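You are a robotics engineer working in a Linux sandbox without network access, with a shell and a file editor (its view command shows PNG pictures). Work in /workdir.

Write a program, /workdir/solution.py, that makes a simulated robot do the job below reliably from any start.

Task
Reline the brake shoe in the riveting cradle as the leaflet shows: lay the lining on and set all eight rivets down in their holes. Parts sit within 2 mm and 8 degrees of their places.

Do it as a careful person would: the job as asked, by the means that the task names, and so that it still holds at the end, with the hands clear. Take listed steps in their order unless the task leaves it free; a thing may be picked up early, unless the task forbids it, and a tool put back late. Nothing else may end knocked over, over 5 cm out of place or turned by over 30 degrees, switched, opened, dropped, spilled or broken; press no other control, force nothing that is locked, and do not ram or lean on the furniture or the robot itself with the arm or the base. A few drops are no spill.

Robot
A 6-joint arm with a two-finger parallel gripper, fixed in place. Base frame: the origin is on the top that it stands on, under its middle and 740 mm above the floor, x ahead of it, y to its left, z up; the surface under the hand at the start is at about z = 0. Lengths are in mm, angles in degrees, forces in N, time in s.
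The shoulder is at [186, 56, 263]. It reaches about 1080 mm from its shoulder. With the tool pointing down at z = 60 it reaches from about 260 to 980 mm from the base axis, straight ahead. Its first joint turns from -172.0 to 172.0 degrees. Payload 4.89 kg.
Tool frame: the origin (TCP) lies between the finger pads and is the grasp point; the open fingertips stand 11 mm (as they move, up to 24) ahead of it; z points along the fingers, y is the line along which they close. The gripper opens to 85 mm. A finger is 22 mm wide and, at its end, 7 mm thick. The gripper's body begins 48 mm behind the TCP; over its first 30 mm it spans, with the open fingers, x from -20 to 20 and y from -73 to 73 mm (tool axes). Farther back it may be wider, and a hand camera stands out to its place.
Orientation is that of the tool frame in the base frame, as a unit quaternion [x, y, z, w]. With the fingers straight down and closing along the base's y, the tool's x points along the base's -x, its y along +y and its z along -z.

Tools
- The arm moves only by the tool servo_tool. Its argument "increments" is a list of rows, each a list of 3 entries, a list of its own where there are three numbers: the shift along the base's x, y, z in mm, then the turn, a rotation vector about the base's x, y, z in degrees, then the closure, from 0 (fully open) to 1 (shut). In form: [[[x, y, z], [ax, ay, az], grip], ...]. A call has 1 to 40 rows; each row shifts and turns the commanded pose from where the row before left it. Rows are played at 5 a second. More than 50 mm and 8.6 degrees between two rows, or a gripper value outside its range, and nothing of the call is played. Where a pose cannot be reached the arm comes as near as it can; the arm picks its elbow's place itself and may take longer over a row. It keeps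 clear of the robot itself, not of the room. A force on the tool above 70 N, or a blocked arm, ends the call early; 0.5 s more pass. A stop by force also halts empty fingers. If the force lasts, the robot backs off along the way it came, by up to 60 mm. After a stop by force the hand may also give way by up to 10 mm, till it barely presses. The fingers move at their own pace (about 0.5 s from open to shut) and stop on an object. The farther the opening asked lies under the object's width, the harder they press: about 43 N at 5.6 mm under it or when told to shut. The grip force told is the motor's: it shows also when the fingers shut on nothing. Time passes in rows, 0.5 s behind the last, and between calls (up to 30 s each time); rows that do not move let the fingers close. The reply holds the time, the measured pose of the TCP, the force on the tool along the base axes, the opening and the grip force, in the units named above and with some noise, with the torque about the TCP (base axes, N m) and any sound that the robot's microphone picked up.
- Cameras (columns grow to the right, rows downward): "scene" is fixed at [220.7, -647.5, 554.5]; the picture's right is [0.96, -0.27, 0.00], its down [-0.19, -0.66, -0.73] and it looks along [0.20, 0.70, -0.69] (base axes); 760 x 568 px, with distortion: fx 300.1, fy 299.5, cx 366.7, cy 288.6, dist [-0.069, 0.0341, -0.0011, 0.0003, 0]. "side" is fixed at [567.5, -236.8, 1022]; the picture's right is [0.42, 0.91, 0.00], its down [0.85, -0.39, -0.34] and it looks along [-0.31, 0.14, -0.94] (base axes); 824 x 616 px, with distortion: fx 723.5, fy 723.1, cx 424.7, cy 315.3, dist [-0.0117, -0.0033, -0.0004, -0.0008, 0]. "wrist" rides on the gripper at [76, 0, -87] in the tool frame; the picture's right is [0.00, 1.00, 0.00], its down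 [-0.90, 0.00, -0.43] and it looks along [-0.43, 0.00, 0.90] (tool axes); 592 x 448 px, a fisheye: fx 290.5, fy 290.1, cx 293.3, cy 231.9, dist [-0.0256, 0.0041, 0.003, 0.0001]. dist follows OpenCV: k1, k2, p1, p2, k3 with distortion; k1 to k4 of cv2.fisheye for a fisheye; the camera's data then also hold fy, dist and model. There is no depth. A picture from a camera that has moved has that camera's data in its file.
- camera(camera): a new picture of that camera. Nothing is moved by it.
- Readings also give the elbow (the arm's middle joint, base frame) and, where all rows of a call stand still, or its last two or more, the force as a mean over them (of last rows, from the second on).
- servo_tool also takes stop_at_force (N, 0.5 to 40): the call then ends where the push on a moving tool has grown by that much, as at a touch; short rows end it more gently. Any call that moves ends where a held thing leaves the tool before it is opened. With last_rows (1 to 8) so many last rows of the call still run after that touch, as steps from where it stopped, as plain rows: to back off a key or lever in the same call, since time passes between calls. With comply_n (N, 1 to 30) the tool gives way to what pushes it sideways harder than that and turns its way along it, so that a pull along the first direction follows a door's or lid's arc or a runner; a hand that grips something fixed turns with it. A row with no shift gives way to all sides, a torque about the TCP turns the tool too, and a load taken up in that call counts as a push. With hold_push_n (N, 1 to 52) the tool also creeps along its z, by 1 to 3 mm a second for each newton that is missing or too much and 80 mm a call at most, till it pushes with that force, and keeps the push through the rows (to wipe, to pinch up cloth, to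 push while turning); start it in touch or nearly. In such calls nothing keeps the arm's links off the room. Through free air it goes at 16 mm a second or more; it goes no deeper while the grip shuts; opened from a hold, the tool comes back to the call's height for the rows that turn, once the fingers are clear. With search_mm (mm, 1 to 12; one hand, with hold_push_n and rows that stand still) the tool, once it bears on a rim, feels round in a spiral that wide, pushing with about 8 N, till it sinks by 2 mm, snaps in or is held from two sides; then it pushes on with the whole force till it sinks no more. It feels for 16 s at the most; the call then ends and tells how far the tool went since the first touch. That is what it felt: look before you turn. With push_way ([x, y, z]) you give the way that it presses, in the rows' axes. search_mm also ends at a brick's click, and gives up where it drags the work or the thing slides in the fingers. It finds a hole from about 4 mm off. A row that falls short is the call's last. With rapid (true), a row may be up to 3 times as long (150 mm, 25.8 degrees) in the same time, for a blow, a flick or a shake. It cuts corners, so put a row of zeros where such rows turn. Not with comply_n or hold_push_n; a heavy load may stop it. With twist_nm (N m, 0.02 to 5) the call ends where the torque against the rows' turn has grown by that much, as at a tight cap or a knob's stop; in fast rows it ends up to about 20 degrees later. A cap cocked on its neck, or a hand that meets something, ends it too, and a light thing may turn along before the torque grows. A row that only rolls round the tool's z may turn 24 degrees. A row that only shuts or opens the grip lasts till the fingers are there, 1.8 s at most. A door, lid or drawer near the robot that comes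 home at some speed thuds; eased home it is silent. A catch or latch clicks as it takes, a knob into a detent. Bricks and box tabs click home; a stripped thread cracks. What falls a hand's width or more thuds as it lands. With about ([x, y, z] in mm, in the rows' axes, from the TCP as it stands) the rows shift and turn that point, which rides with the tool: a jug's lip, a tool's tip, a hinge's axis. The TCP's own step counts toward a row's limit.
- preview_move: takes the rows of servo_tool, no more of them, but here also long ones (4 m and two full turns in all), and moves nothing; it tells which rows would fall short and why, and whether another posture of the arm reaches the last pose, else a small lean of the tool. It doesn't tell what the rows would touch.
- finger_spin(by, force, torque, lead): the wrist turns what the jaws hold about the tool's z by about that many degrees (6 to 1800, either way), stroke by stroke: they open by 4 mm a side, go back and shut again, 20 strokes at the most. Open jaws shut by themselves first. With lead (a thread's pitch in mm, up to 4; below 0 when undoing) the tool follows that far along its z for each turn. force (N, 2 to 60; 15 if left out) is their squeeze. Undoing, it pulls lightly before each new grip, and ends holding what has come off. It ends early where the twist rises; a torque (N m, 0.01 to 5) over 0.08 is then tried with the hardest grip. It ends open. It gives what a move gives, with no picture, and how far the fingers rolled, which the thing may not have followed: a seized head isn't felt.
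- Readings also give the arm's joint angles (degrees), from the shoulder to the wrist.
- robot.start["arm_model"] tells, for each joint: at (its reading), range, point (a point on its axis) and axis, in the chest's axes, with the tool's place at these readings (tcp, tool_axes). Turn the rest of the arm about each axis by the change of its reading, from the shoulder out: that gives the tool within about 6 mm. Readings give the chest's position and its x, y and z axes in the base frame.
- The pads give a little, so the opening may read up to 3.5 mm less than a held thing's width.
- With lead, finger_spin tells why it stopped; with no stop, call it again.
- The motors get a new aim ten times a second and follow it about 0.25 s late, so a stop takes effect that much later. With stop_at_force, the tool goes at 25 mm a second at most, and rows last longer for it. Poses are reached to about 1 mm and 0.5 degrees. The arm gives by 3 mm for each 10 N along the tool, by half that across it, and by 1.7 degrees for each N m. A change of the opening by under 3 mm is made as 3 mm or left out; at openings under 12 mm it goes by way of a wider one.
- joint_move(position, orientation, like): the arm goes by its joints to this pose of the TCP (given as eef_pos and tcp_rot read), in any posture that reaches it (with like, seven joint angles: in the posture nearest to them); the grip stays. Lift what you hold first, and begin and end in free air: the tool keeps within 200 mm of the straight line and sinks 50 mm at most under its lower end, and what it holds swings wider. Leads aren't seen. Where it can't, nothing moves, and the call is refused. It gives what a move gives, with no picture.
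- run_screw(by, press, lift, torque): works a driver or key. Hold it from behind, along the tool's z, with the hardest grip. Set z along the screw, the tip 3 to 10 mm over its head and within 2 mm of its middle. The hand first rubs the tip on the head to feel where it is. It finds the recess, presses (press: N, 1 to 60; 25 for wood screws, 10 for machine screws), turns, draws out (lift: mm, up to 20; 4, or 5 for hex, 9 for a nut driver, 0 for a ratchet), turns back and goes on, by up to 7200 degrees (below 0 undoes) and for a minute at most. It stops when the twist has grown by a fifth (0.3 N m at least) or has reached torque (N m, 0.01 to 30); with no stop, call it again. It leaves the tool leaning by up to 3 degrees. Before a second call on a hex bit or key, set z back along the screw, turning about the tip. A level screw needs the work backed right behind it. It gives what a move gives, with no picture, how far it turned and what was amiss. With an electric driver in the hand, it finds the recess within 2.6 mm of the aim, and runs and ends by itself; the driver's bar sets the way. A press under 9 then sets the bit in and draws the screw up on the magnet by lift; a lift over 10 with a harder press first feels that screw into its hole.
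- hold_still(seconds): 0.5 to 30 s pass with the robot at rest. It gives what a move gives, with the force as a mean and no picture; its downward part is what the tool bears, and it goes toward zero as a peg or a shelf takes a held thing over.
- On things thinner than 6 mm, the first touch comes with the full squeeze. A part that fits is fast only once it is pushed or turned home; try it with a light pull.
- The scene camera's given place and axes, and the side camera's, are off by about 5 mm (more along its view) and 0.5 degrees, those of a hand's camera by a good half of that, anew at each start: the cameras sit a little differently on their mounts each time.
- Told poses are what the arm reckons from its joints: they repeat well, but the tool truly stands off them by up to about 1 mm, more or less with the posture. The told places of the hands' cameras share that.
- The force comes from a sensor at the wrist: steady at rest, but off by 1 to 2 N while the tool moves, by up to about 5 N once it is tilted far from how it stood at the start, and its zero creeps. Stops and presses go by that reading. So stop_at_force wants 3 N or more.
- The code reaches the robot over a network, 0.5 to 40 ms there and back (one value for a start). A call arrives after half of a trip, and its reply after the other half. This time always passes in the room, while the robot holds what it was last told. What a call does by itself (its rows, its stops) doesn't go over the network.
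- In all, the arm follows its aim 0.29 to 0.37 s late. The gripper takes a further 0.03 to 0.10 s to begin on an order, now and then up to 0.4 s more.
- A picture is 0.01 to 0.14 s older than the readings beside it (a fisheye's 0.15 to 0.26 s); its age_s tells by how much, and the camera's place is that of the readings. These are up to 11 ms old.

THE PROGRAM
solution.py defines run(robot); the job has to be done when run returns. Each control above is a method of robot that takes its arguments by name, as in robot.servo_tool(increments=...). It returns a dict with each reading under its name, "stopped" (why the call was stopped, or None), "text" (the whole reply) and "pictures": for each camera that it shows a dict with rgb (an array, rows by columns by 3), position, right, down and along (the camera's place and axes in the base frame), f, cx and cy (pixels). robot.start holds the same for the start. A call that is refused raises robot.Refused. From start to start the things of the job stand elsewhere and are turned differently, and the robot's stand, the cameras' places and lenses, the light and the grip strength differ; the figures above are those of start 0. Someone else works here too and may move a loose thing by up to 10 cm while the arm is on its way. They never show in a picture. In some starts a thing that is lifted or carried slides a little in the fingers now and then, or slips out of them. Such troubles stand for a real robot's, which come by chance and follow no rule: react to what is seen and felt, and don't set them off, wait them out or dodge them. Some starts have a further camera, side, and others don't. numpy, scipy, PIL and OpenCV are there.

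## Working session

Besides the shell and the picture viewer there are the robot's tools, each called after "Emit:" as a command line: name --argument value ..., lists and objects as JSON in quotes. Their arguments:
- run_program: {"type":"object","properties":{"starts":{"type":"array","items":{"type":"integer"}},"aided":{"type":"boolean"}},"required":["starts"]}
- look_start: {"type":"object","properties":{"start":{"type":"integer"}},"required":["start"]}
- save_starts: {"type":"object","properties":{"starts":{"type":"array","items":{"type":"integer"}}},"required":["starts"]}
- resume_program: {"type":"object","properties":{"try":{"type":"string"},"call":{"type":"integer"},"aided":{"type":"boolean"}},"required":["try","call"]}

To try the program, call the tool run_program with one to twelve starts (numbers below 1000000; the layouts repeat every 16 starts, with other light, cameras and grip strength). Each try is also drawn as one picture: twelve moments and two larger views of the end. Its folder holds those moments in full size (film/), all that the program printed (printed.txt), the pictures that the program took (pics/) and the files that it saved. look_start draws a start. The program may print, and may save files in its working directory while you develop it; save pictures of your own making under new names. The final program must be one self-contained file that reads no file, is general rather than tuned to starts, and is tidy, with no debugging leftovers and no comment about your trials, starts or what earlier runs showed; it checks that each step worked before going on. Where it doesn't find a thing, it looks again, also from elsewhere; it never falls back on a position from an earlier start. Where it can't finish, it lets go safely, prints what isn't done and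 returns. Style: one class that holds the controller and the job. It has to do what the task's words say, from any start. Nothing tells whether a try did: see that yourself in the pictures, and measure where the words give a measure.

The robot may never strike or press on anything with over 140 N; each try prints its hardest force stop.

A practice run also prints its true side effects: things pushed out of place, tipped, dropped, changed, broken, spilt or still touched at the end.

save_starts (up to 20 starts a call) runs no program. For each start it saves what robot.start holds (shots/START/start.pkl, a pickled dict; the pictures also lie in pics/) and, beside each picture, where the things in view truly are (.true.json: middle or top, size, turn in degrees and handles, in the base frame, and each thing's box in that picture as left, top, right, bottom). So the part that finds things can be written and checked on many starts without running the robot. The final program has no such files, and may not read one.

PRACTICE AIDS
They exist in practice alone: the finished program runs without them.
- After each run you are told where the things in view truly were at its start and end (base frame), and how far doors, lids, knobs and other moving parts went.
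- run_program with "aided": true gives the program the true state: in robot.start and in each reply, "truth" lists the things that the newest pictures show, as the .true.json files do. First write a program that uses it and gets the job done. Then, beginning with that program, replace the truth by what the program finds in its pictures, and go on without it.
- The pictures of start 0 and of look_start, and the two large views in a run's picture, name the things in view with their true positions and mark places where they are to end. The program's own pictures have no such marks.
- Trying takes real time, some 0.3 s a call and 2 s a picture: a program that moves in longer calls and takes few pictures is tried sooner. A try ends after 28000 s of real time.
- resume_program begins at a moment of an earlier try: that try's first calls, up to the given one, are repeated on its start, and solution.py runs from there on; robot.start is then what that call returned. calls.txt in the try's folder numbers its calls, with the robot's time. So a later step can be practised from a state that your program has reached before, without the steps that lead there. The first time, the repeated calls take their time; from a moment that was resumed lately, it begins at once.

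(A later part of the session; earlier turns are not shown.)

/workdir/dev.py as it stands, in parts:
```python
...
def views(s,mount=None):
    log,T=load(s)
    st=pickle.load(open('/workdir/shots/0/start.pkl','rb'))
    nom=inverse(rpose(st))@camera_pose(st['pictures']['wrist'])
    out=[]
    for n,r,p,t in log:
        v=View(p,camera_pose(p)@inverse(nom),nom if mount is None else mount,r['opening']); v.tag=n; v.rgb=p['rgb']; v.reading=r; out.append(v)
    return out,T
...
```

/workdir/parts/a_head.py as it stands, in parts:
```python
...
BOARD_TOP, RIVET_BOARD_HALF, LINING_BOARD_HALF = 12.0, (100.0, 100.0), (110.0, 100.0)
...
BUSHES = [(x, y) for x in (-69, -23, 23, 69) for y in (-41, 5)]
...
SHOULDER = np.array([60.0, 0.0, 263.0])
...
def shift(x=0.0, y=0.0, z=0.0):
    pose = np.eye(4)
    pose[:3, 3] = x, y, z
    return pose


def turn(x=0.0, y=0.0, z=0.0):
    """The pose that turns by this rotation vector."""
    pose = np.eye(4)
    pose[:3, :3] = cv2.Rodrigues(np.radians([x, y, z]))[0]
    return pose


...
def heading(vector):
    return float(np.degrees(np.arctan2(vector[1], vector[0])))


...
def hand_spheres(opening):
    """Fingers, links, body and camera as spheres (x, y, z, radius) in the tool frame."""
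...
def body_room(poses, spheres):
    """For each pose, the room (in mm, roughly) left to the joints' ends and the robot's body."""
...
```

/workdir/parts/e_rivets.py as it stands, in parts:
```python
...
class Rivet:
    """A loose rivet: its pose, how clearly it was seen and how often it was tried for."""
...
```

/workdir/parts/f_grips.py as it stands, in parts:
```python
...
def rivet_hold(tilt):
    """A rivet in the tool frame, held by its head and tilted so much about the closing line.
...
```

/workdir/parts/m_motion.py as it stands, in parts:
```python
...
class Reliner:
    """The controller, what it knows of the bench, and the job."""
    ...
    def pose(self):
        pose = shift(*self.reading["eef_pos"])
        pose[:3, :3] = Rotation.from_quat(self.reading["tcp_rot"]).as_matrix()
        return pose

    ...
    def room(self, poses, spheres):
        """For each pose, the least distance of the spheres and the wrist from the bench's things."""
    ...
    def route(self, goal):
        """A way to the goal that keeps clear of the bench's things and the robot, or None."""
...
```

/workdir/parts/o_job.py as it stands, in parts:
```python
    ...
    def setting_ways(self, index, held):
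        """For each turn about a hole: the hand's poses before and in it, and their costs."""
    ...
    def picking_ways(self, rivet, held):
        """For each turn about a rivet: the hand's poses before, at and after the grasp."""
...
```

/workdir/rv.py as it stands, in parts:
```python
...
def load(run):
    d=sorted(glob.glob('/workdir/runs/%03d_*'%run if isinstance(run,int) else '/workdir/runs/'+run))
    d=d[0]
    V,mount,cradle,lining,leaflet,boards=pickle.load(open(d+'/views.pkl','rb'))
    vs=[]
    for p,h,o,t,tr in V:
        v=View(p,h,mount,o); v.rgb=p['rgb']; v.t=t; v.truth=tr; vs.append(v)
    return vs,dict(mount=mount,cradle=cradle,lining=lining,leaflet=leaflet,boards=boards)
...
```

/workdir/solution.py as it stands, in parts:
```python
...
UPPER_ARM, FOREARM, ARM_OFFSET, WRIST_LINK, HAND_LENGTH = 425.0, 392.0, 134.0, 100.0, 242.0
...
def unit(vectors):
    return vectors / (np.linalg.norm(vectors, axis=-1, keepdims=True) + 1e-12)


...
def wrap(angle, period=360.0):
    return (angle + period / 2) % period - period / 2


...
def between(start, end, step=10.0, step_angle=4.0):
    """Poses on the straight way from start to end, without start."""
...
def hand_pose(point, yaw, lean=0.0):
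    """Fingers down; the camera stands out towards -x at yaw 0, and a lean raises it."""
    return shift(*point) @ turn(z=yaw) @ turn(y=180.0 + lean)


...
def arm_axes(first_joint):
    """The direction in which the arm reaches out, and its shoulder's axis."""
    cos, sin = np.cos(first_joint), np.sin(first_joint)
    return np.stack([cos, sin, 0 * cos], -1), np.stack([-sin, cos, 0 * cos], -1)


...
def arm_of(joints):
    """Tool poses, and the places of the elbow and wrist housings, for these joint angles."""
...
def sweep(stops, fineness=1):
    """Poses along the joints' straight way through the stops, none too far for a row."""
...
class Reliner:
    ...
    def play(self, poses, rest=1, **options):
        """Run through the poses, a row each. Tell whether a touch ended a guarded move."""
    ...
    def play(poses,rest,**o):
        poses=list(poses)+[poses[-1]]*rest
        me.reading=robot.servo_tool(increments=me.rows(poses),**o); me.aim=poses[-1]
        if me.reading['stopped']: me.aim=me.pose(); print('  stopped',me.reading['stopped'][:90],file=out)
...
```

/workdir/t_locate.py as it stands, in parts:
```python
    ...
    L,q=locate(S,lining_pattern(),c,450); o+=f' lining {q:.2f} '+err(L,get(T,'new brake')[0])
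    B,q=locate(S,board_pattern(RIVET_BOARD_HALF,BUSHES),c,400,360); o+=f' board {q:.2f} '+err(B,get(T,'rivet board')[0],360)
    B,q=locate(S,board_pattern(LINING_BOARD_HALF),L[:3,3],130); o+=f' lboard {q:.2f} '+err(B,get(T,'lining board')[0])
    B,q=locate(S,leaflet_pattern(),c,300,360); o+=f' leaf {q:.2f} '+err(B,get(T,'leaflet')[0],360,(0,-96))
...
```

```bash
cd /workdir; cat $(ls -d runs/* | tail -1)/notes.txt
```

```text
['stopped', 'text', 'time_s', 'eef_pos', 'tcp_rot', 'force', 'moment', 'opening', 'grip_force', 'joint angles', 'elbow', "joints allow a turn about the tool's z of", 'chest position', 'chest axes', 'truth', 'pictures', 'arm_model']
['stopped', 'text', 'time_s', 'eef_pos', 'tcp_rot', 'force', 'mean force', 'moment', 'opening', 'grip_force', 'joint angles', 'elbow', "joints allow a turn about the tool's z of", 'chest position', 'chest axes', 'truth', 'pictures'] (array([-1.1, -0.4, 28.9]), 27, [[310.0, -75.0, 89.0]])
offset 0 0
  d 10 tip [-0.2  0.  10.2] F [ 0.3  0.1 -0.8]
  d 13.5 tip [-0.1  0.4 13.9] F [ 0.9 -0.3 -0.1]
offset 0 1
  d 10 tip [-1.   0.8 10.4] F [ 1.3 -0.7 -4.2]
  d 13.5 tip [-0.3  1.1 13.7] F [ 2.3 -1.  -1. ]
offset 0 -1
  d 10 tip [-1.1  0.1  8.8] F [ 1.1  1.7 -5.7]
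  d 13.5 tip [ 0.   0.1 14.2] F [ 0.3  2.6 -1.2]
offset 1 0
  d 10 tip [ 0.  -0.2  9.7] F [-0.6 -0.2 -0.5]
  d 13.5 tip [ 0.   0.1 13.3] F [ 0.5 -0.2 -0.5]
offset -1 0
  d 10 tip [-1.4  0.   9.1] F [ 2.6 -0.4 -4.4]
  d 13.5 tip [-0.7 -0.1 13.3] F [ 3.7 -0.4 -3.1]
  inhand [-0.7 -0.1 28.4] 27 [[311.0, -75.0, 89.0]]
offset 0 2
  d 10 tip [-0.9  1.1  8.5] F [ 0.3 -1.2 -3.6]
  d 13.5 tip [-0.6  1.1 13.4] F [ 0.6 -3.2 -1.1]
  inhand [-0.8 -0.3 28.9] 27 [[311.0, -74.0, 89.0]]
offset 0 -2
  d 10 tip [-0.7 -2.1  7.5] F [ 0.7 -0.1 -8. ]
  d 13.5 tip [-1.5 -1.8  8. ] F [  0.8   2.5 -19.4]
  inhand [ 0.3 -0.7 28.2] 30 [[311.0, -75.0, 89.0]]
offset 2 0
  d 10 tip [ 0.8 -0.2  8.1] F [ 1.2  0.3 -6.6]
  d 13.5 tip [ 0.4 -0.4  8.7] F [ -0.5   0.3 -14.3]
  inhand [ 0.6 -0.3 28. ] 30 [[311.0, -75.0, 89.0]]
offset -2 0
  d 10 tip [-2.9 -0.2  8.8] F [ 0.7  1.2 -1.6]
  d 13.5 tip [-2.3  0.3 12.9] F [ 0.1  2.4 -5.2]
  inhand [-0.4 -1.1 28. ] 30 [[311.0, -75.0, 89.0]]
offset 0 3
  d 10 tip [-1.3  2.3  9.1] F [ 0.6 -1.2 -2.1]
  d 13.5 tip [-1.3  1.2  9.7] F [  0.2  -3.8 -10.5]
  inhand [ 0.3  0.1 28. ] 30 [[310.0, -74.0, 89.0]]
offset 3 0
  d 10 tip [ 1.8 -0.5  8.4] F [ 0.3  0.5 -4.3]
  d 13.5 tip [ 1.6 -0.3  8.7] F [ -0.1   1.4 -14.9]
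  inhand [ 0.8 -0.2 27.8] 30 [[310.0, -74.0, 89.0]]
offset -3 0
  d 10 tip [-3.4  0.1  9.2] F [ 0.9 -0.1 -1.4]
  d 13.5 tip [-3.4  0.2  9.7] F [  2.9   2.3 -11.5]
  inhand [ 1.2 -0.3 27.3] 30 [[310.0, -75.0, 89.0]]
```

```bash
cd /workdir && cat > fake.py <<'EOF'
"""the controller against a kinematic stand-in, with true places"""
import glob,pickle,json
for f in sorted(glob.glob('/workdir/parts/[a-z]_*.py')): exec(compile(open(f).read(),f,'exec'))
np.set_printoptions(precision=1,suppress=True,linewidth=170)
def note(*a): pass
ST=pickle.load(open('/workdir/shots/0/start.pkl','rb'))
class Fake:
    Refused=KeyError
    def __init__(s): s.start=dict(ST); s.P=None; s.rows=0
    def preview_move(s,increments): return dict(text='ok')
    def servo_tool(s,increments,**k):
        for m,r,g in increments:
            s.P[:3,:3]=turn(*r)[:3,:3]@s.P[:3,:3]; s.P[:3,3]+=m; s.rows+=1
        return dict(eef_pos=s.P[:3,3].tolist(),tcp_rot=Rotation.from_matrix(s.P[:3,:3]).as_quat(),stopped=None,opening=max(85*(1-g),16),force=[0,0,0])
def truth(s):
    T={}
    for f in glob.glob(f'/workdir/shots/{s}/pics/*.true.json'):
        d=json.load(open(f)); d=d if isinstance(d,list) else d['things']
        for t in d: T[(t['name'],tuple(t.get('centre',t.get('middle'))))]=t
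    return list(T.values())
def world(s):
    from data import load
    T=load(s)[1]
    r=Fake(); me=Reliner(r); r.P=me.aim.copy()
    g=lambda n:[t for t in T if t['name'].endswith(n)]
    P=lambda t,z=0:shift(*t['centre'][:2],z)@turn(z=t['yaw'])
    me.cradle=P(g('cradle')[0],98)
    if me.cradle[:2,1]@(me.cradle[:2,3]-SHOULDER[:2])<0: me.cradle=me.cradle@turn(z=180)
    me.lining=me.cradle@shift(z=11); me.loose_lining=P(g('lining')[0],52)
    lf=g('leaflet')[0]; me.leaflet=P(lf)@shift(y=-76.5)
    me.boards=[(P(g('rivet board')[0]),RIVET_BOARD_HALF,BUSHES),(P(g('lining board')[0]),LINING_BOARD_HALF,())]
    me.truth=g('rivet')
    for t in me.truth:
        if t['tilt']<30: me.rivets.append(Rivet(shift(*t['centre'][:2],t['foot_top_z'][1]),.9))
    return me
def put(me,P): me.aim=P.copy(); me.robot.P=P.copy()
EOF
python3 - <<'EOF'
from fake import *
me=world(16)
print(me.leaflet[:3,3],me.boards[0][0][:2], [ (t['centre'],t['tilt']) for t in me.truth])
V,mount,cradle,lining,leaflet,boards=pickle.load(open('runs/012_start16/views.pkl','rb')); print(leaflet[:2],boards[0][0][:2])
put(me,V[20][1]); me.opening=28; me.reading['opening']=28
r=me.rivets[0]; me.rivets.remove(r); print(r.pose[:3,3])
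for tl in (0,10,-10,20,-20,28,35):
    h=rivet_hold(tl); w,c=me.picking_ways(r,h); i=c.argmin()
    print(tl,'pick',c[i], 'body',body_room(w[i],hand_spheres(30)),'set',np.array([me.setting_ways(k,h)[1].min() for k in range(8)]), 'route',None if not np.isfinite(c[i]) else me.route(w[i][0]) is not None)
EOF
```

```text
Traceback (most recent call last):
  File "<stdin>", line 1, in <module>
  File "/workdir/fake.py", line 3, in <module>
    for f in sorted(glob.glob('/workdir/parts/[a-z]_*.py')): exec(compile(open(f).read(),f,'exec'))
                                                                  ~~~~~~~^^^^^^^^^^^^^^^^^^^^^^^^^
  File "/workdir/parts/n_look.py", line 4
    def look(self):
IndentationError: unexpected indent
```

```bash
cd /workdir && python3 - <<'EOF'
s=open('fake.py').read()
s=s.replace("for f in sorted(glob.glob('/workdir/parts/[a-z]_*.py')): exec(compile(open(f).read(),f,'exec'))","open('/tmp/all.py','w').write(''.join(open(f).read() for f in sorted(glob.glob('/workdir/parts/[a-z]_*.py')))); exec(compile(open('/tmp/all.py').read(),'/tmp/all.py','exec'))")
open('fake.py','w').write(s)
EOF
cat > t1.py <<'EOF'
from fake import *
me=world(16)
print(me.leaflet[:3,3],me.boards[0][0][:2], [ (t['centre'],t['tilt']) for t in me.truth])
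V,mount,cradle,lining,leaflet,boards=pickle.load(open('runs/012_start16/views.pkl','rb')); print(leaflet[:2],boards[0][0][:2])
put(me,V[20][1]); me.opening=28; me.reading['opening']=28
r=me.rivets[0]; me.rivets.remove(r); print(r.pose[:3,3])
for tl in (0,10,-10,20,-20,28,35):
    h=rivet_hold(tl); w,c=me.picking_ways(r,h); i=c.argmin()
    print(tl,'pick',c[i], 'body',body_room(w[i],hand_spheres(30)),'set',np.array([me.setting_ways(k,h)[1].min() for k in range(8)]), 'route',None if not np.isfinite(c[i]) else me.route(w[i][0]) is not None)
EOF
python3 t1.py
```

```text
[494.5 -53.3   0. ] [[   0.    1.    0.  343.]
 [  -1.    0.    0. -328.]] [([225.0, -30.0, 10.0], 0), ([396.0, -188.0, 10.0], 0), ([281.0, -229.0, 22.0], 0), ([348.0, -305.0, 22.0], 0), ([167.0, -301.0, 10.0], 0), ([348.0, -351.0, 22.0], 0), ([252.0, -377.0, 22.0], 0), ([427.0, -420.0, 22.0], 0)]
[[ -0.1   1.    0.  469.7]
 [ -1.   -0.1   0.  -51. ]] [[   0.     1.     0.   342.7]
 [  -1.     0.     0.  -327.6]]
[225. -30.  21.]
0 pick inf body [ -64.3 -110.   -76.5] set [ inf -0.8 -3.4 -3.6  inf  2.4  0.5  0.5] route None
10 pick inf body [-35.8 -68.  -50. ] set [0.9 0.7 2.9 2.8 4.6 4.4 6.6 6.4] route None
-10 pick inf body [-150.3 -269.1 -176.7] set [ 6.1  3.6  1.9 -0.1  8.5  6.8  2.9  2.8] route None
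20 pick inf body [  2.  -28.4 -16.6] set [1.6 1.8 4.4 4.3 3.  2.3 5.  4.8] route None
-20 pick inf body [-151.1 -273.1 -179.1] set [5.9 5.3 3.5 2.9 5.8 4.3 0.8 0.8] route None
28 pick inf body [33.3  1.9 10.8] set [3.1 3.3 5.7 5.6 2.7 1.7 4.3 3.6] route None
35 pick inf body [60.4 27.7 34.4] set [4.5 4.6 6.9 6.8 2.7 2.4 5.2 5. ] route None
```

```bash
cd /workdir && sed -i 's/shift(y=-76.5)/shift(y=-101)/' fake.py && cat > t1.py <<'EOF'
from fake import *
me=world(16)
r=me.rivets[0]; me.rivets.remove(r); print(r.pose[:3,3])
np.set_printoptions(precision=0,suppress=True,linewidth=220)
for tl in (10,20,28,35,42,-20,-28):
    h=rivet_hold(tl); w,c=me.picking_ways(r,h); g=w[:,1]
    print(tl,'lean dir',np.array([heading(-p[:3,2]) for p in g])[::2])
    print('  body',body_room(g,hand_spheres(30))[::2]); print('  room',me.room(g,hand_spheres(28))[::2])
EOF
python3 t1.py
```

```text
[225. -30.  21.]
10 lean dir [  -0.   20.   40.   60.   80.  100.  120.  140.  160.  180. -160. -140. -120. -100.  -80.  -60.  -40.  -20.]
  body [ -68.  -74.  -85. -142. -144. -110. -233. -311. -291. -269. -250.  -99. -110. -110.  -88.  -77.  -70.  -67.]
  room [  4.   5.  -9. -11.  -7.  -9.  -5.   5.  10.  14.  10.   6.  -3.  -8. -12.  -6.  -8.   1.]
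20 lean dir [  -0.   20.   40.   60.   80.  100.  120.  140.  160.  180. -160. -140. -120. -100.  -80.  -60.  -40.  -20.]
  body [ -28.  -36.  -51.  -71. -326. -325. -407. -390. -343. -273. -228. -212.  -99.  -81.  -59.  -42.  -31.  -27.]
  room [-10.  -6. -17. -13.  -7.  -7.  -2.   7.   9.  14.   9.   7.   4.  -8. -17. -13.  -7. -10.]
28 lean dir [  -0.   20.   40.   60.   80.  100.  120.  140.  160.  180. -160. -140. -120. -100.  -80.  -60.  -40.  -20.]
  body [   2.   -8.  -24.  -48.  -78. -573. -486. -480. -424. -267. -209. -204.  -96.  -62.  -35.  -15.   -2.    4.]
  room [-22. -16. -21. -15.  -9.  -8.   2.  10.  11.  14.  11.  10.   9.  -6. -14. -16. -19. -23.]
35 lean dir [  -0.   20.   40.   60.   80.  100.  120.  140.  160.  180. -160. -140. -120. -100.  -80.  -60.  -40.  -20.]
  body [  28.   17.   -2.  -28.  -60. -345. -551. -555. -532. -233. -205. -182.  -84.  -44.  -14.    9.   23.   30.]
  room [-30. -23. -16. -15. -10.  -8.   6.  11.  13.  14.  13.  11.   9.  -5. -20. -22. -30. -33.]
42 lean dir [  -0.   20.   40.   60.   80.  100.  120.  140.  160.  180. -160. -140. -120. -100.  -80.  -60.  -40.  -20.]
  body [  53.   42.   21.   -7.  -42. -207. -670. -611. -614. -219. -224. -110.  -67.  -24.    8.   32.   48.   55.]
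  room [-38. -30. -20. -19. -11.  -6.  10.  12.  14.  14.  14.  12.  10.  -3. -20. -23. -42. -42.]
-20 lean dir [-180. -160. -140. -120. -100.  -80.  -60.  -40.  -20.   -0.   20.   40.   60.   80.  100.  120.  140.  160.]
  body [-273. -228. -212.  -99.  -81.  -59.  -42.  -31.  -27.  -28.  -36.  -51.  -71. -326. -325. -407. -390. -343.]
  room [ 14.   9.   7.   4.  -8. -17. -27. -33. -35. -30. -16. -17. -13.  -7.  -7.  -2.   7.   9.]
-28 lean dir [-180. -160. -140. -120. -100.  -80.  -60.  -40.  -20.   -0.   20.   40.   60.   80.  100.  120.  140.  160.]
  body [-267. -209. -204.  -96.  -62.  -35.  -43.   -2.    4.    2.   -8.  -24.  -48.  -78. -573. -486. -480. -424.]
  room [ 14.  11.  10.   9.  -6. -14. -36. -37. -29. -22. -28. -21. -15.  -9.  -8.   2.  10.  11.]
```

```bash
cd /workdir && ls; ls runs/*/ | head -80; grep -rh -i "posture" runs/00[1-9]*/printed.txt runs/00[1-9]*/*.txt 2>/dev/null | sed 's/[-0-9.]\+/N/g' | sort | uniq -c | sort -rn | head -20 | cut -c1-400
```

```text
__pycache__
build.sh
data.py
debug_tail.py
dev.py
exp
fake.py
fit0.py
geo.py
kin.py
lib.py
mont.py
mounts.pkl
mounts2.pkl
parts
pics
prev.pkl
runs
rv.py
shots
solution.py
start0
t1.py
t_bundle.py
t_close.py
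t_dims.py
t_locate.py
t_prof.py
t_riv.py
v
x0.npy
zoom.py
runs/002_start0/:
calls.txt
film
film.png
log.pkl
pics
printed.txt
solution.py

runs/003_start0/:
calls.txt
film
film.png
log.pkl
pics
printed.txt
solution.py

runs/004_start0/:
calls.txt
film
film.png
log.pkl
pics
printed.txt
solution.py

runs/005_start0/:
calls.txt
film
film.png
log.pkl
pics
printed.txt
solution.py

runs/006_start0/:
calls.txt
film
film.png
log.pkl
log.txt
pics
printed.txt
solution.py

runs/007_start19/:
calls.txt
film
film.png
log.pkl
pics
printed.txt
solution.py

runs/007_start20/:
calls.txt
film
film.png
log.pkl
pics
printed.txt
solution.py

runs/007_start21/:
calls.txt
film
film.png
log.pkl
pics
printed.txt
solution.py

runs/007_start27/:
calls.txt
film
film.png
pics
printed.txt
solution.py
     14 [N, N, N] N N would fall short: row N, N, N, N, N, N (row N: the arm would meet the robot's body; short by N mm and N degrees; no clear posture reaches the last pose from here; it does with the tool turned by [N, N, N] degrees about the base axes) {'stopped': None, 'would fall short': "row N, N, N, N, N, N (row N: the arm would meet the robot's body; short by N mm and N degrees; no clear p
     10 would fall short: row N (row N: the arm would meet the robot's body; short by N mm and N degrees; no clear posture reaches the last pose from here; it does with the tool turned by [N, N, N] degrees about the base axes)
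      4 [N, N, N] N N would fall short: row N, N, N, N, N, N, N, N (row N: joint N at its end (N is at the shoulder); short by N mm and N degrees; no clear posture reaches the last pose from here; it does with the tool turned by [N, N, N] degrees about the base axes) {'stopped': None, 'would fall short': 'row N, N, N, N, N, N, N, N (row N: joint N at its end (N is at the shoulder); short by N mm a
      4 [N, N, N] N N would fall short: row N, N, N, N, N, N, N, N (row N: joint N at its end (N is at the shoulder); short by N mm and N degrees; another posture of the arm reaches the last pose) {'stopped': None, 'would fall short': 'row N, N, N, N, N, N, N, N (row N: joint N at its end (N is at the shoulder); short by N mm and N degrees; another posture of the arm reaches the last pose)', 'trut
      4 [N, N, N] N N would fall short: row N, N, N, N (row N: the arm would meet the robot's body; short by N mm and N degrees; no clear posture reaches the last pose from here; it does with the tool turned by [N, N, N] degrees about the base axes) {'stopped': None, 'would fall short': "row N, N, N, N (row N: the arm would meet the robot's body; short by N mm and N degrees; no clear posture reach
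      4 [N, N, N] N N would fall short: row N, N, N, N (row N: the arm would meet the robot's body; short by N mm and N degrees; another posture of the arm reaches the last pose) {'stopped': None, 'would fall short': "row N, N, N, N (row N: the arm would meet the robot's body; short by N mm and N degrees; another posture of the arm reaches the last pose)", 'truth': [{'name': 'new brake lining', 'c
      2 [N, N, N] N N would fall short: row N, N, N, N, N, N, N (row N: the arm would meet the robot's body; short by N mm and N degrees; no clear posture reaches the last pose from here; it does with the tool turned by [N, N, N] degrees about the base axes) {'stopped': None, 'would fall short': "row N, N, N, N, N, N, N (row N: the arm would meet the robot's body; short by N mm and N degrees; no c
      2 [N, N, N] N N would fall short: row N, N, N, N, N, N (row N: joint N at its end (N is at the shoulder); short by N mm and N degrees; another posture of the arm reaches the last pose) {'stopped': None, 'would fall short': 'row N, N, N, N, N, N (row N: joint N at its end (N is at the shoulder); short by N mm and N degrees; another posture of the arm reaches the last pose)', 'truth': [{'name'
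```

```bash
cd /workdir && wc -l runs/00[2-5]*/printed.txt; cat runs/005_start0/solution.py | head -70; cut -c1-230 runs/005_start0/printed.txt | head -40; python3 - <<'EOF'
import pickle
st=pickle.load(open('shots/0/start.pkl','rb')); print(st['arm_model'])
EOF
```

```text
  223 runs/002_start0/printed.txt
   69 runs/003_start0/printed.txt
    0 runs/004_start0/printed.txt
    1 runs/005_start0/printed.txt
  293 total
import numpy as np, pickle, time, os
from scipy.spatial.transform import Rotation as Rot

def pose(r): return np.array(r['eef_pos'],float), Rot.from_quat(r['tcp_rot'])
def down(yaw,tilt=0,roll=0): return Rot.from_euler('z',yaw,degrees=True)*Rot.from_euler('x',roll,degrees=True)*Rot.from_euler('y',tilt,degrees=True)*Rot.from_quat([0,1,0,0])
def rows(p0,R0,p1,R1,g,step=40,ang=8):
    d=np.array(p1)-p0; w=(R1*R0.inv()).as_rotvec(degrees=True)
    n=int(max(1,np.ceil(np.linalg.norm(d)/step),np.ceil(np.linalg.norm(w)/ang)))
    return [[(d/n).tolist(),(w/n).tolist(),g]]*n
def run(robot):
    log=[]
    p0,R0=pose(robot.start)
    p1=np.array([480,0,330.]); R1=down(-45)
    r=robot.servo_tool(increments=rows(p0,R0,p1,R1,.7)+[[[0,0,0],[0,0,0],.7]])
    rng=np.random.default_rng(1); t0=time.time()
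    for i in range(700):
        az=rng.uniform(-70,70); yaw=az+rng.uniform(-185,140)
        z=rng.choice([rng.uniform(20,60),rng.uniform(100,150),rng.uniform(20,260)])
        ta=rng.uniform(0,360); tm=rng.uniform(0,35)*(rng.random()<.8)
        T=Rot.from_rotvec(tm*np.array([np.cos(np.radians(ta)),np.sin(np.radians(ta)),0]),degrees=True)
        u=np.array([np.cos(np.radians(az)),np.sin(np.radians(az)),0]); b=np.array([60,0,0])
        R=T*down(yaw); wz=-R.apply([0,0,242.]); r0=330-wz@u*.8
        pa=b+u*(r0+60)+[0,0,max(z,200)]; pb=b+u*r0+[0,0,z]
        way=[((p1+pa)/2,down((yaw-45)/2)),(pa,down(yaw)),(pb,R)]+[(pb-u*6*(k+1),R) for k in range(37)]
        rr=[]; p,Q=p1,R1
        for q,S in way:
            rr+=rows(p,Q,q,S,.7,1e4,1e4); p,Q=q,S
        try: txt=robot.preview_move(increments=rr)['text']
        except robot.Refused as e: txt='REF '+str(e)
        log.append(([(q,S.as_quat()) for q,S in way],txt))
        if time.time()-t0>900: break
    print(i,time.time()-t0)
    pickle.dump(log,open('log.pkl','wb'))
699 453.4511351585388
{'at': [-66.26, 6.87, 0.0, 93.93, 100.85, 89.99, -66.28], 'range': [[-170.0, 170.0], [-95.0, 112.0], [0.0, 0.0], [2.0, 164.0], [-66.0, 273.0], [-170.0, 170.0], [-175.0, 175.0]], 'point': [[60.0, 0.0, 0.0], [186.3, 55.6, 0.0], [186.3, 55.6, 0.0], [86.9, -43.7, 422.0], [241.9, -396.2, 348.5], [358.1, -345.1, 348.5], [398.5, -436.7, 248.6]], 'axis': [[0.0, 0.0, 1.0], [0.9154, 0.4026, 0.0], [0.0, 0.0, 0.0], [0.9154, 0.4026, 0.0], [-0.9154, -0.4026, 0.0], [-0.4026, 0.9154, -0.0008], [0.0004, -0.0007, -1.0]], 'slides': [False, False, False, False, False, False, False], 'tcp': [398.5, -436.8, 106.6], 'tool_axes': [[-1.0, -0.0004, -0.0004], [-0.0004, 1.0, -0.0007], [0.0004, -0.0007, -1.0]]}
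```

```bash
cd /workdir && grep -h "posture" runs/002*/printed.txt | cut -d'{' -f1 | sed 's/would fall short: row [0-9, ]*//' | cut -c1-200 | head -40; sed -n 1,200p runs/003_start0/solution.py | tail -25; cut -c1-260 runs/003_start0/printed.txt | head -24
```

```text
[225, -30, 25] 0 9 (row 4: the arm would meet the robot's body; short by 55.0 mm and 0.0 degrees; no clear posture reaches the last pose from here; it does with the tool turned by [0.0, 30.0, 0.0] deg
[225, -30, 25] 90 9 (row 4: the arm would meet the robot's body; short by 40.0 mm and 12.0 degrees; no clear posture reaches the last pose from here; it does with the tool turned by [-11.0, 11.0, 0.0]
[225, -30, 25] -90 9 (row 4: the arm would meet the robot's body; short by 77.0 mm and 22.0 degrees; no clear posture reaches the last pose from here; it does with the tool turned by [0.0, 30.0, 0.0] 
[225, -30, 25] 170 11 (row 4: joint 6 at its end (1 is at the shoulder); short by 6.0 mm and 3.0 degrees; no clear posture reaches the last pose from here; it does with the tool turned by [-9.0, 12.0,
[225, -30, 25] -170 11 (row 5: the arm would meet the robot's body; short by 6.0 mm and 3.0 degrees; no clear posture reaches the last pose from here; it does with the tool turned by [15.0, 3.0, 0.0] 
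[209, -93, 25] 0 8 (row 3: the arm would meet the robot's body; short by 34.0 mm and 0.0 degrees; no clear posture reaches the last pose from here; it does with the tool turned by [-11.0, 11.0, 0.0] d
[209, -93, 25] 90 9 (row 4: the arm would meet the robot's body; short by 23.0 mm and 8.0 degrees; no clear posture reaches the last pose from here; it does with the tool turned by [-11.0, 11.0, 0.0] 
[209, -93, 25] -90 9 (row 4: the arm would meet the robot's body; short by 48.0 mm and 16.0 degrees; no clear posture reaches the last pose from here; it does with the tool turned by [0.0, 30.0, 0.0] 
[209, -93, 25] 170 11 (row 4: joint 6 at its end (1 is at the shoulder); short by 15.0 mm and 9.0 degrees; no clear posture reaches the last pose from here; it does with the tool turned by [-9.0, 12.0
[209, -93, 25] -170 11 (row 6: the arm would meet the robot's body; short by 33.0 mm and 21.0 degrees; no clear posture reaches the last pose from here; it does with the tool turned by [15.0, 3.0, 0.0
[212, -173, 25] 0 8 (row 5: the arm would meet the robot's body; short by 19.0 mm and 0.0 degrees; another posture of the arm reaches the last pose) 
[212, -173, 25] 90 9 (row 6: the arm would meet the robot's body; short by 19.0 mm and 0.0 degrees; no clear posture reaches the last pose from here; it does with the tool turned by [-11.0, 11.0, 0.0]
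[212, -173, 25] -90 9 (row 6: the arm would meet the robot's body; short by 18.0 mm and 0.0 degrees; no clear posture reaches the last pose from here; it does with the tool turned by [11.0, 11.0, 0.0]
[212, -173, 25] 170 11 (row 4: joint 6 at its end (1 is at the shoulder); short by 14.0 mm and 12.0 degrees; another posture of the arm reaches the last pose) 
[212, -173, 25] -170 11 (row 8: the arm would meet the robot's body; short by 19.0 mm and 0.0 degrees; another posture of the arm reaches the last pose) 
[167, -301, 25] 90 9 (row 4: joint 6 at its end (1 is at the shoulder); short by 15.0 mm and 7.0 degrees; another posture of the arm reaches the last pose) 
[167, -301, 25] 170 11 (row 4: joint 6 at its end (1 is at the shoulder); short by 21.0 mm and 18.0 degrees; another posture of the arm reaches the last pose) 
    go([310,-20,130],down(-90)); pic('c')
    go([310,-130,130],down(-90)); pic('c')
    go([310,-130,130],down(-90,20)); pic('c')
    go([310,-75,150],down(-180)); pic('c')
    go([310,-75,150],down(-180,-20)); pic('c')
    go([330,-75,170],down(-90))
    go([330,213,170],down(-90));pic('l')
    go([300,213,90],down(-90));pic('l')
    go([300,280,90],down(-90));pic('l')
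    go([330,213,110],down(0));pic('l')
    go([340,213,70],down(0));pic('l')
    go([340,150,70],down(0,0,25));pic('l')
    go([340,280,70],down(0,0,-25));pic('l')
    go([300,213,80],down(0,-25));pic('l')
    go([340,213,250],down(0))
    go([340,-320,250],down(0))
    go([360,-305,150],down(0),0.5)
    go([396,-188,150],down(0),0.6)
    go([396,-188,120],down(-90),0.6); pic('r')
    go([420,-200,50],down(-90),0.6); pic('r')
    go([420,-200,50],down(-90,-25),0.6); pic('r')
    go([400,-250,200],down(-90),0.6)
    for g in (0,0.2,0.4,0.5,0.6,0.7,0.75,0.8,0.85,0.9,1.0):
        go([400,-250,200],down(-90),g); pic('g')
    pickle.dump(log,open('log.pkl','wb'))
GO [ 400. -300.  330.] err [-0.8 -0.6 -0.2] [-0.11  0.    0.  ] None 85.2 [0.5, -0.6, 0.0] [-58.7, -5.7, 0.0, 112.7, 107.0, 90.0, -58.8]
GO [380. -75. 250.] err [-0.1 -0.3  0.2] [0. 0. 0.] None 85.2 [0.2, -0.4, 0.1] [-37.3, -21.4, 0.0, 136.6, 115.2, 90.0, -37.4]
GO [350. -75. 135.] err [-0.2 -0.4  0.5] [0. 0. 0.] None 85.2 [0.1, 0.2, 0.3] [-41.2, -11.1, 0.0, 151.6, 140.5, 90.0, -41.2]
GO [350.   -74.75 135.  ] err [-0.2  -0.55  0.5 ] [0. 0. 0.] None 85.2 [0.0, 0.2, 0.1] [-41.2, -11.1, 0.0, 151.6, 140.5, 90.0, -41.2]
GO [350.  -74.5 135. ] err [-0.2 -0.8  0.5] [0. 0. 0.] None 85.2 [0.1, 0.1, 0.3] [-41.2, -11.1, 0.0, 151.6, 140.5, 90.0, -41.2]
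GO [350.   -74.25 135.  ] err [-0.2  -1.05  0.5 ] [0. 0. 0.] None 85.2 [0.1, 0.0, 0.2] [-41.2, -11.1, 0.0, 151.6, 140.5, 90.0, -41.2]
GO [350. -74. 135.] err [ 0.2 -0.4  0.6] [0. 0. 0.] None 85.2 [0.0, 0.1, 0.3] [-41.0, -11.1, 0.0, 151.6, 140.5, 90.0, -41.0]
GO [350.   -73.75 135.  ] err [ 0.3  -0.65  0.6 ] [0. 0. 0.] None 85.2 [0.1, 0.0, 0.1] [-41.0, -11.1, 0.0, 151.6, 140.5, 90.0, -41.0]
GO [350.  -73.5 135. ] err [ 0.2 -0.9  0.6] [0. 0. 0.] None 85.2 [-0.1, 0.1, 0.0] [-41.0, -11.1, 0.0, 151.6, 140.5, 90.0, -41.0]
GO [350.   -73.25 135.  ] err [ 0.2  -1.15  0.6 ] [0. 0. 0.] None 85.2 [0.0, 0.2, 0.1] [-41.0, -11.1, 0.0, 151.6, 140.5, 90.0, -41.0]
GO [350. -73. 135.] err [ 0.3 -1.3  0.6] [0. 0. 0.] None 85.2 [0.0, 0.1, 0.1] [-41.0, -11.1, 0.0, 151.6, 140.5, 90.0, -41.0]
GO [350.   -73.25 135.  ] err [ 0.2  -1.15  0.6 ] [0. 0. 0.] None 85.2 [-0.1, 0.1, 0.2] [-41.0, -11.1, 0.0, 151.6, 140.5, 90.0, -41.0]
GO [350.  -73.5 135. ] err [ 0.2 -0.9  0.6] [0. 0. 0.] None 85.2 [0.2, 0.0, 0.1] [-41.0, -11.1, 0.0, 151.6, 140.5, 90.0, -41.0]
GO [350.   -73.75 135.  ] err [ 0.2  -0.55  0.6 ] [0. 0. 0.] None 85.2 [0.0, 0.1, 0.3] [-41.0, -11.1, 0.0, 151.6, 140.5, 90.0, -41.0]
GO [350. -74. 135.] err [ 0.3 -0.4  0.6] [0. 0. 0.] None 85.2 [0.0, 0.0, 0.0] [-41.0, -11.1, 0.0, 151.6, 140.5, 90.0, -41.0]
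GO [350.   -74.25 135.  ] err [ 0.2  -0.15  0.6 ] [0. 0. 0.] None 85.2 [-0.1, 0.1, 0.1] [-41.0, -11.1, 0.0, 151.6, 140.5, 90.0, -41.0]
GO [350.  -74.5 135. ] err [-0.1 -0.9  0.6] [0. 0. 0.] None 85.2 [0.2, 0.2, 0.4] [-41.2, -11.1, 0.0, 151.6, 140.5, 90.0, -41.2]
GO [350.   -74.75 135.  ] err [-0.1  -0.65  0.6 ] [0. 0. 0.] None 85.2 [0.3, 0.4, 0.3] [-41.2, -11.1, 0.0, 151.6, 140.5, 90.0, -41.2]
GO [350. -75. 135.] err [-0.1 -0.4  0.6] [0. 0. 0.] None 85.2 [0.2, 0.4, 0.1] [-41.2, -11.1, 0.0, 151.6, 140.5, 90.0, -41.2]
GO [350.25 -75.   135.  ] err [-0.35 -0.4   0.6 ] [0. 0. 0.] None 85.2 [0.3, 0.3, 0.2] [-41.2, -11.1, 0.0, 151.6, 140.5, 90.0, -41.2]
GO [350.5 -75.  135. ] err [-0.6 -0.4  0.6] [0. 0. 0.] None 85.2 [0.1, 0.3, 0.3] [-41.2, -11.1, 0.0, 151.6, 140.5, 90.0, -41.2]
GO [350.75 -75.   135.  ] err [-0.05 -0.5   0.4 ] [0. 0. 0.] None 85.2 [0.2, 0.2, 0.2] [-41.1, -10.9, 0.0, 151.5, 140.6, 90.0, -41.1]
GO [351. -75. 135.] err [-0.3 -0.5  0.4] [0. 0. 0.] None 85.2 [0.1, 0.1, 0.0] [-41.1, -10.9, 0.0, 151.5, 140.6, 90.0, -41.1]
GO [351.25 -75.   135.  ] err [-0.55 -0.5   0.4 ] [0. 0. 0.] None 85.2 [0.2, 0.1, -0.1] [-41.1, -10.9, 0.0, 151.5, 140.6, 90.0, -41.1]
```

```bash
cd /workdir && cat > exp/e2.py <<'EOF'

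import pickle,time
def note(*a): pass
def flipj(j):
    j=np.array(j,float); j[...,3]=(j[...,3]+180+70)%360-70; j[...,4]*=-1; j[...,5]=wrap(j[...,5]+180); return j
def seven(j): return [float(x) for x in np.insert(j,2,0)]
def run(robot):
    np.set_printoptions(precision=1,suppress=True,linewidth=170)
    out=open('notes.txt','w')
    def P(*a): print(*a,file=out,flush=True)
    me=Reliner(robot); me.opening=28
    me.play(sweep([me.aim,hand_pose((400,0,380),0)]),1)
    def jm(j):
        T=arm_of(np.array([j],float))[0][0]
        try:
            me.reading=robot.joint_move(position=T[:3,3].tolist(),orientation=Rotation.from_matrix(T[:3,:3]).as_quat().tolist(),like=seven(j)); me.aim=T
            P('jm',np.array(j),T[:3,3],'->',me.reading['text'][:60],me.reading['joint angles'],me.reading['stopped'],me.reading['text'][-150:]); return True
        except robot.Refused as e: P('jm',np.array(j),'REFUSED',e); return False
    def rows(j0,j1,n):
        poses=arm_of(np.linspace(j0,j1,n+1)[1:])[0]
        for k in range(0,n,8):
            try: me.play(poses[k:k+8],0)
            except Trouble as e: P('trouble',e)
            P('rows',me.reading['time_s'],np.linspace(j0,j1,n+1)[min(k+8,n)],me.reading['joint angles'])
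    A=np.array([-23,-8,128,120,90,60.]); B=np.array([-23,8,120,-52,-90,60.])
    me.play(sweep([me.aim,arm_of(A[None])[0][0]]),1); P(me.reading['joint angles'],me.reading['eef_pos'],me.reading['time_s'])
    if jm(B): jm(A)
    for t in (0.4,0.6,1.0): jm(A+(B-A)*t)
    for t in (0.6,0.4,0.0): jm(A+(B-A)*t)
    rows(A,B,40)
    if me.reading['joint angles'][5]>0:
        for t in (0.4,0.6,1.0): jm(A+(B-A)*t)
    if me.reading['joint angles'][5]>0: return
    J=np.array([-25,10,135,-35,-90,0.]); jm(J)
    rng=np.random.default_rng(1); log=[]
    def jflip(poses):
        along = poses[:, :3, 2]
        wrist = poses[:, :3, 3] - HAND_LENGTH * along - SHOULDER
        reach = np.maximum(np.hypot(wrist[:, 0], wrist[:, 1]), ARM_OFFSET)
        first = np.arctan2(wrist[:, 1], wrist[:, 0]) - np.arcsin(ARM_OFFSET / reach)
        link=-unit(np.cross(along,arm_axes(first)[1]))
        return np.degrees(np.arctan2((poses[:, :3, 1] * link).sum(1), -(poses[:, :3, 0] * link).sum(1)))
    p1=me.aim; t0=time.time()
    for i in range(450):
        az=rng.uniform(-45,45); z=rng.choice([rng.uniform(20,70),rng.uniform(20,70),rng.uniform(90,170)])
        u=np.array([np.cos(np.radians(az)),np.sin(np.radians(az)),0]); b=np.array([60,0,0])
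        ta=rng.uniform(0,360); tm=rng.uniform(0,28)
        T=turn(*tm*np.array([np.cos(np.radians(ta)),np.sin(np.radians(ta)),0]))
        six=rng.uniform(-140,140); yaw=az-28+180-six
        cands=[yaw,az-28+180+six]
        R0=hand_pose((0,0,0),yaw); R=T@R0; wz=-R[:3,2]*242; r0=290-wz@u*.9
        pa=shift(*b+u*340+[0,0,170])@R0; pb=shift(*b+u*r0+[0,0,z])@R
        mid=between(p1,pa,1e4,1e4)[0]
        d=jflip(np.array([p1,pa])); 
        y0=heading(-p1[:3,0]); dy=(az-(d[1]-d[0])); 
        dy=wrap(yaw-y0); dy=min((dy,dy+360,dy-360),key=lambda v:abs(v-(az-(d[1]-d[0]))))
        way=[shift(*(p1[:3,3]+(pa[:3,3]-p1[:3,3])*f))@hand_pose((0,0,0),y0+dy*f) for f in (.5,1)]+[pb]+[shift(*-u*6*(k+1))@pb for k in range(36)]
        try: txt=robot.preview_move(increments=me.rows(way))['text']
        except robot.Refused as e: txt='REF '+str(e)
        log.append((np.array(way),txt))
        if time.time()-t0>400: break
    pickle.dump(log,open('log.pkl','wb'))
EOF
cat parts/[a-z]_*.py exp/e2.py > solution.py; python3 - <<'EOF'
from fake import *
for j in ([-23,-8,128,120,90,60.],[-23,8,120,-52,-90,60.],[-23,0,124,34,0,60],[-25,10,135,-35,-90,0.],[-25,10,135,-35,-90,30.]):
    P=arm_of(np.array([j],float))[0][0]; print(P[:3,3],P[:3,2],heading(-P[:3,0]))
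EOF
```

```text
[462.5 -25.3 245.9] [ 0.  0. -1.] -83.0
[359.1  18.6 200.5] [ 0.  0. -1.] 97.00000000000001
[506.1 219.1 368.8] [0.4 0.9 0. ] 157.0
[296.7  37.5 118.4] [ 0.  0. -1.] 155.0
[296.7  37.5 118.4] [ 0.  0. -1.] 125.00000000000001
```

```bash
cd /workdir && sed -i 's/J=np.array(\[-25,10,135,-35,-90,0.\])/J=np.array([-25,3,126,-51,-90,0.])/' exp/e2.py && cat parts/[a-z]_*.py exp/e2.py > solution.py
```

```text
(no output)
```

Emit:
run_program --starts '[16]' --aided true

```text
start 16: the program ran to its end; ended at 58 s after 466 calls; force stops 0; side effects: none; picture: runs/014_start16/film.png
truly, at the start (base frame, mm): new brake lining middle [286.0, 213.0, 32.0], turned -98.0 degrees; brass rivet middle [225.0, -30.0, 10.0], turned -107.0 degrees; brass rivet middle [396.0, -188.0, 10.0], turned 53.0 degrees; brass rivet middle [281.0, -229.0, 22.0], turned -98.0 degrees; brass rivet middle [348.0, -305.0, 22.0], turned -90.0 degrees; brass rivet middle [167.0, -301.0, 10.0], turned -59.0 degrees; brass rivet middle [348.0, -351.0, 22.0], turned -90.0 degrees; brass rivet middle [252.0, -377.0, 22.0], turned -80.0 degrees; brass rivet middle [427.0, -420.0, 22.0], turned 135.0 degrees; relining leaflet middle [571.0, -56.0, 133.0], turned -92.0 degrees; riveting cradle middle [310.0, -75.0, 49.0], turned -90.0 degrees; rivet board middle [343.0, -328.0, 10.0], turned -90.0 degrees
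truly, at the end (base frame, mm): new brake lining middle [286.0, 213.0, 32.0], turned -98.0 degrees; brass rivet middle [225.0, -30.0, 10.0], turned -107.0 degrees; brass rivet middle [396.0, -188.0, 10.0], turned 53.0 degrees; brass rivet middle [281.0, -229.0, 22.0], turned -98.0 degrees; brass rivet middle [348.0, -305.0, 22.0], turned -90.0 degrees; brass rivet middle [167.0, -301.0, 10.0], turned -59.0 degrees; brass rivet middle [348.0, -351.0, 22.0], turned -90.0 degrees; brass rivet middle [252.0, -377.0, 22.0], turned -80.0 degrees; brass rivet middle [427.0, -420.0, 22.0], turned 135.0 degrees; riveting cradle middle [310.0, -75.0, 49.0], turned -90.0 degrees; lining board middle [306.0, 210.0, 6.0], turned -98.0 degrees; relining leaflet middle [571.0, -56.0, 133.0], turned -92.0 degrees; rivet board middle [343.0, -328.0, 10.0], turned -90.0 degrees
```

```bash
cd /workdir; cat $(ls -d runs/* | tail -1)/notes.txt | cut -c1-330
```

```text
[-22.8, -7.8, 0.0, 127.8, 119.8, 90.3, 60.4] [462.5, -25.8, 245.8] 5.1
jm [-23.   8. 120. -52. -90.  60.] [359.1  18.6 200.5] -> time_s: 9.5
eef_pos: [358.9, 18.3, 200.7]
tcp_rot: [0.749, - [-23.2, 8.0, 0.0, 120.0, -52.1, -89.9, 59.8] None 0, -52.1, -89.9, 59.8]
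elbow: [117.0, -16.9, 683.9]
chest position: [0.1, -0.0, 262.9]
chest axes: [[1.0, 0.0, 0.0], [0.0, 1.0, 0.0], [0.0, 0.0, 1.0]]
jm [-23.  -8. 128. 120.  90.  60.] [462.5 -25.3 245.9] -> time_s: 13.9
eef_pos: [462.1, -25.5, 245.6]
tcp_rot: [0.662, [-23.0, -8.1, 0.0, 128.1, 120.0, 90.1, 59.9] None 128.1, 120.0, 90.1, 59.9]
elbow: [8.3, 30.0, 683.9]
chest position: [0.1, -0.0, 262.9]
chest axes: [[1.0, 0.0, 0.0], [0.0, 1.0, 0.0], [0.0, 0.0, 1.0]]
jm [-23.   -1.6 124.8  51.2  18.   60. ] [456.3 227.4 355. ] -> time_s: 16.1
eef_pos: [456.1, 227.3, 354.7]
tcp_rot: [0.693, [-23.0, -1.7, 0.0, 124.9, 51.5, 18.0, 60.0] None 124.9, 51.5, 18.0, 60.0]
elbow: [51.0, 10.9, 688.0]
chest position: [0.1, -0.0, 262.9]
chest axes: [[1.0, 0.0, 0.0], [0.0, 1.0, 0.0], [0.0, 0.0, 1.0]]
jm [-23.    1.6 123.2  16.8 -18.   60. ] [546.5 189.1 345.9] -> time_s: 17.7
eef_pos: [547.1, 188.9, 345.3]
tcp_rot: [0.719, [-23.1, 1.8, 0.0, 123.1, 16.8, -17.8, 60.1] None 123.1, 16.8, -17.8, 60.1]
elbow: [75.0, 1.0, 688.1]
chest position: [0.1, -0.0, 262.9]
chest axes: [[1.0, 0.0, 0.0], [0.0, 1.0, 0.0], [0.0, 0.0, 1.0]]
jm [-23.   8. 120. -52. -90.  60.] [359.1  18.6 200.5] -> time_s: 19.9
eef_pos: [359.0, 18.5, 200.7]
tcp_rot: [0.75, - [-23.3, 7.8, 0.0, 120.1, -52.0, -89.8, 59.5] None 1, -52.0, -89.8, 59.5]
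elbow: [116.0, -16.1, 684.1]
chest position: [0.1, -0.0, 262.9]
chest axes: [[1.0, 0.0, 0.0], [0.0, 1.0, 0.0], [0.0, 0.0, 1.0]]
jm [-23.    1.6 123.2  16.8 -18.   60. ] [546.5 189.1 345.9] -> time_s: 22.1
eef_pos: [546.7, 189.3, 345.9]
tcp_rot: [0.72,  [-22.9, 1.7, 0.0, 123.0, 15.9, -18.2, 59.4] None 123.0, 15.9, -18.2, 59.4]
elbow: [74.1, 2.0, 688.0]
chest position: [0.1, -0.0, 262.9]
chest axes: [[1.0, 0.0, 0.0], [0.0, 1.0, 0.0], [0.0, 0.0, 1.0]]
jm [-23.   -1.6 124.8  51.2  18.   60. ] [456.3 227.4 355. ] -> time_s: 23.7
eef_pos: [456.1, 227.4, 354.9]
tcp_rot: [0.692, [-23.0, -1.5, 0.0, 124.7, 51.1, 18.1, 59.8] None 124.7, 51.1, 18.1, 59.8]
elbow: [52.0, 10.9, 688.0]
chest position: [0.1, -0.0, 262.9]
chest axes: [[1.0, 0.0, 0.0], [0.0, 1.0, 0.0], [0.0, 0.0, 1.0]]
jm [-23.  -8. 128. 120.  90.  60.] [462.5 -25.3 245.9] -> time_s: 25.9
eef_pos: [462.9, -25.5, 246.2]
tcp_rot: [0.663, [-23.2, -7.9, 0.0, 127.8, 119.6, 89.7, 59.8] None 127.8, 119.6, 89.7, 59.8]
elbow: [8.9, 29.0, 684.2]
chest position: [0.1, -0.0, 262.9]
chest axes: [[1.0, 0.0, 0.0], [0.0, 1.0, 0.0], [0.0, 0.0, 1.0]]
rows 28.3 [-23.   -4.8 126.4  85.6  54.   60. ] [-22.9, -4.8, 0.0, 126.3, 85.7, 54.1, 60.2]
rows 30.6 [-23.   -1.6 124.8  51.2  18.   60. ] [-23.0, -1.6, 0.0, 125.0, 51.6, 17.8, 60.2]
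rows 32.8 [-23.    1.6 123.2  16.8 -18.   60. ] [-23.2, 1.7, 0.0, 123.2, 16.5, -17.8, 59.7]
rows 35.0 [-23.    4.8 121.6 -17.6 -54.   60. ] [-23.1, 4.9, 0.0, 121.5, -18.0, -53.9, 59.7]
rows 37.2 [-23.   8. 120. -52. -90.  60.] [-23.3, 7.8, 0.0, 120.2, -52.0, -89.7, 59.7]
jm [-25.   3. 126. -51. -90.   0.] [322.3  25.6 198.7] -> time_s: 39.2
eef_pos: [322.8, 26.0, 198.9]
tcp_rot: [0.976,  [-25.1, 3.0, 0.0, 126.0, -51.0, -89.8, 0.1] None 26.0, -51.0, -89.8, 0.1]
elbow: [83.0, -2.9, 687.1]
chest position: [0.1, -0.0, 262.9]
chest axes: [[1.0, 0.0, 0.0], [0.0, 1.0, 0.0], [0.0, 0.0, 1.0]]
```

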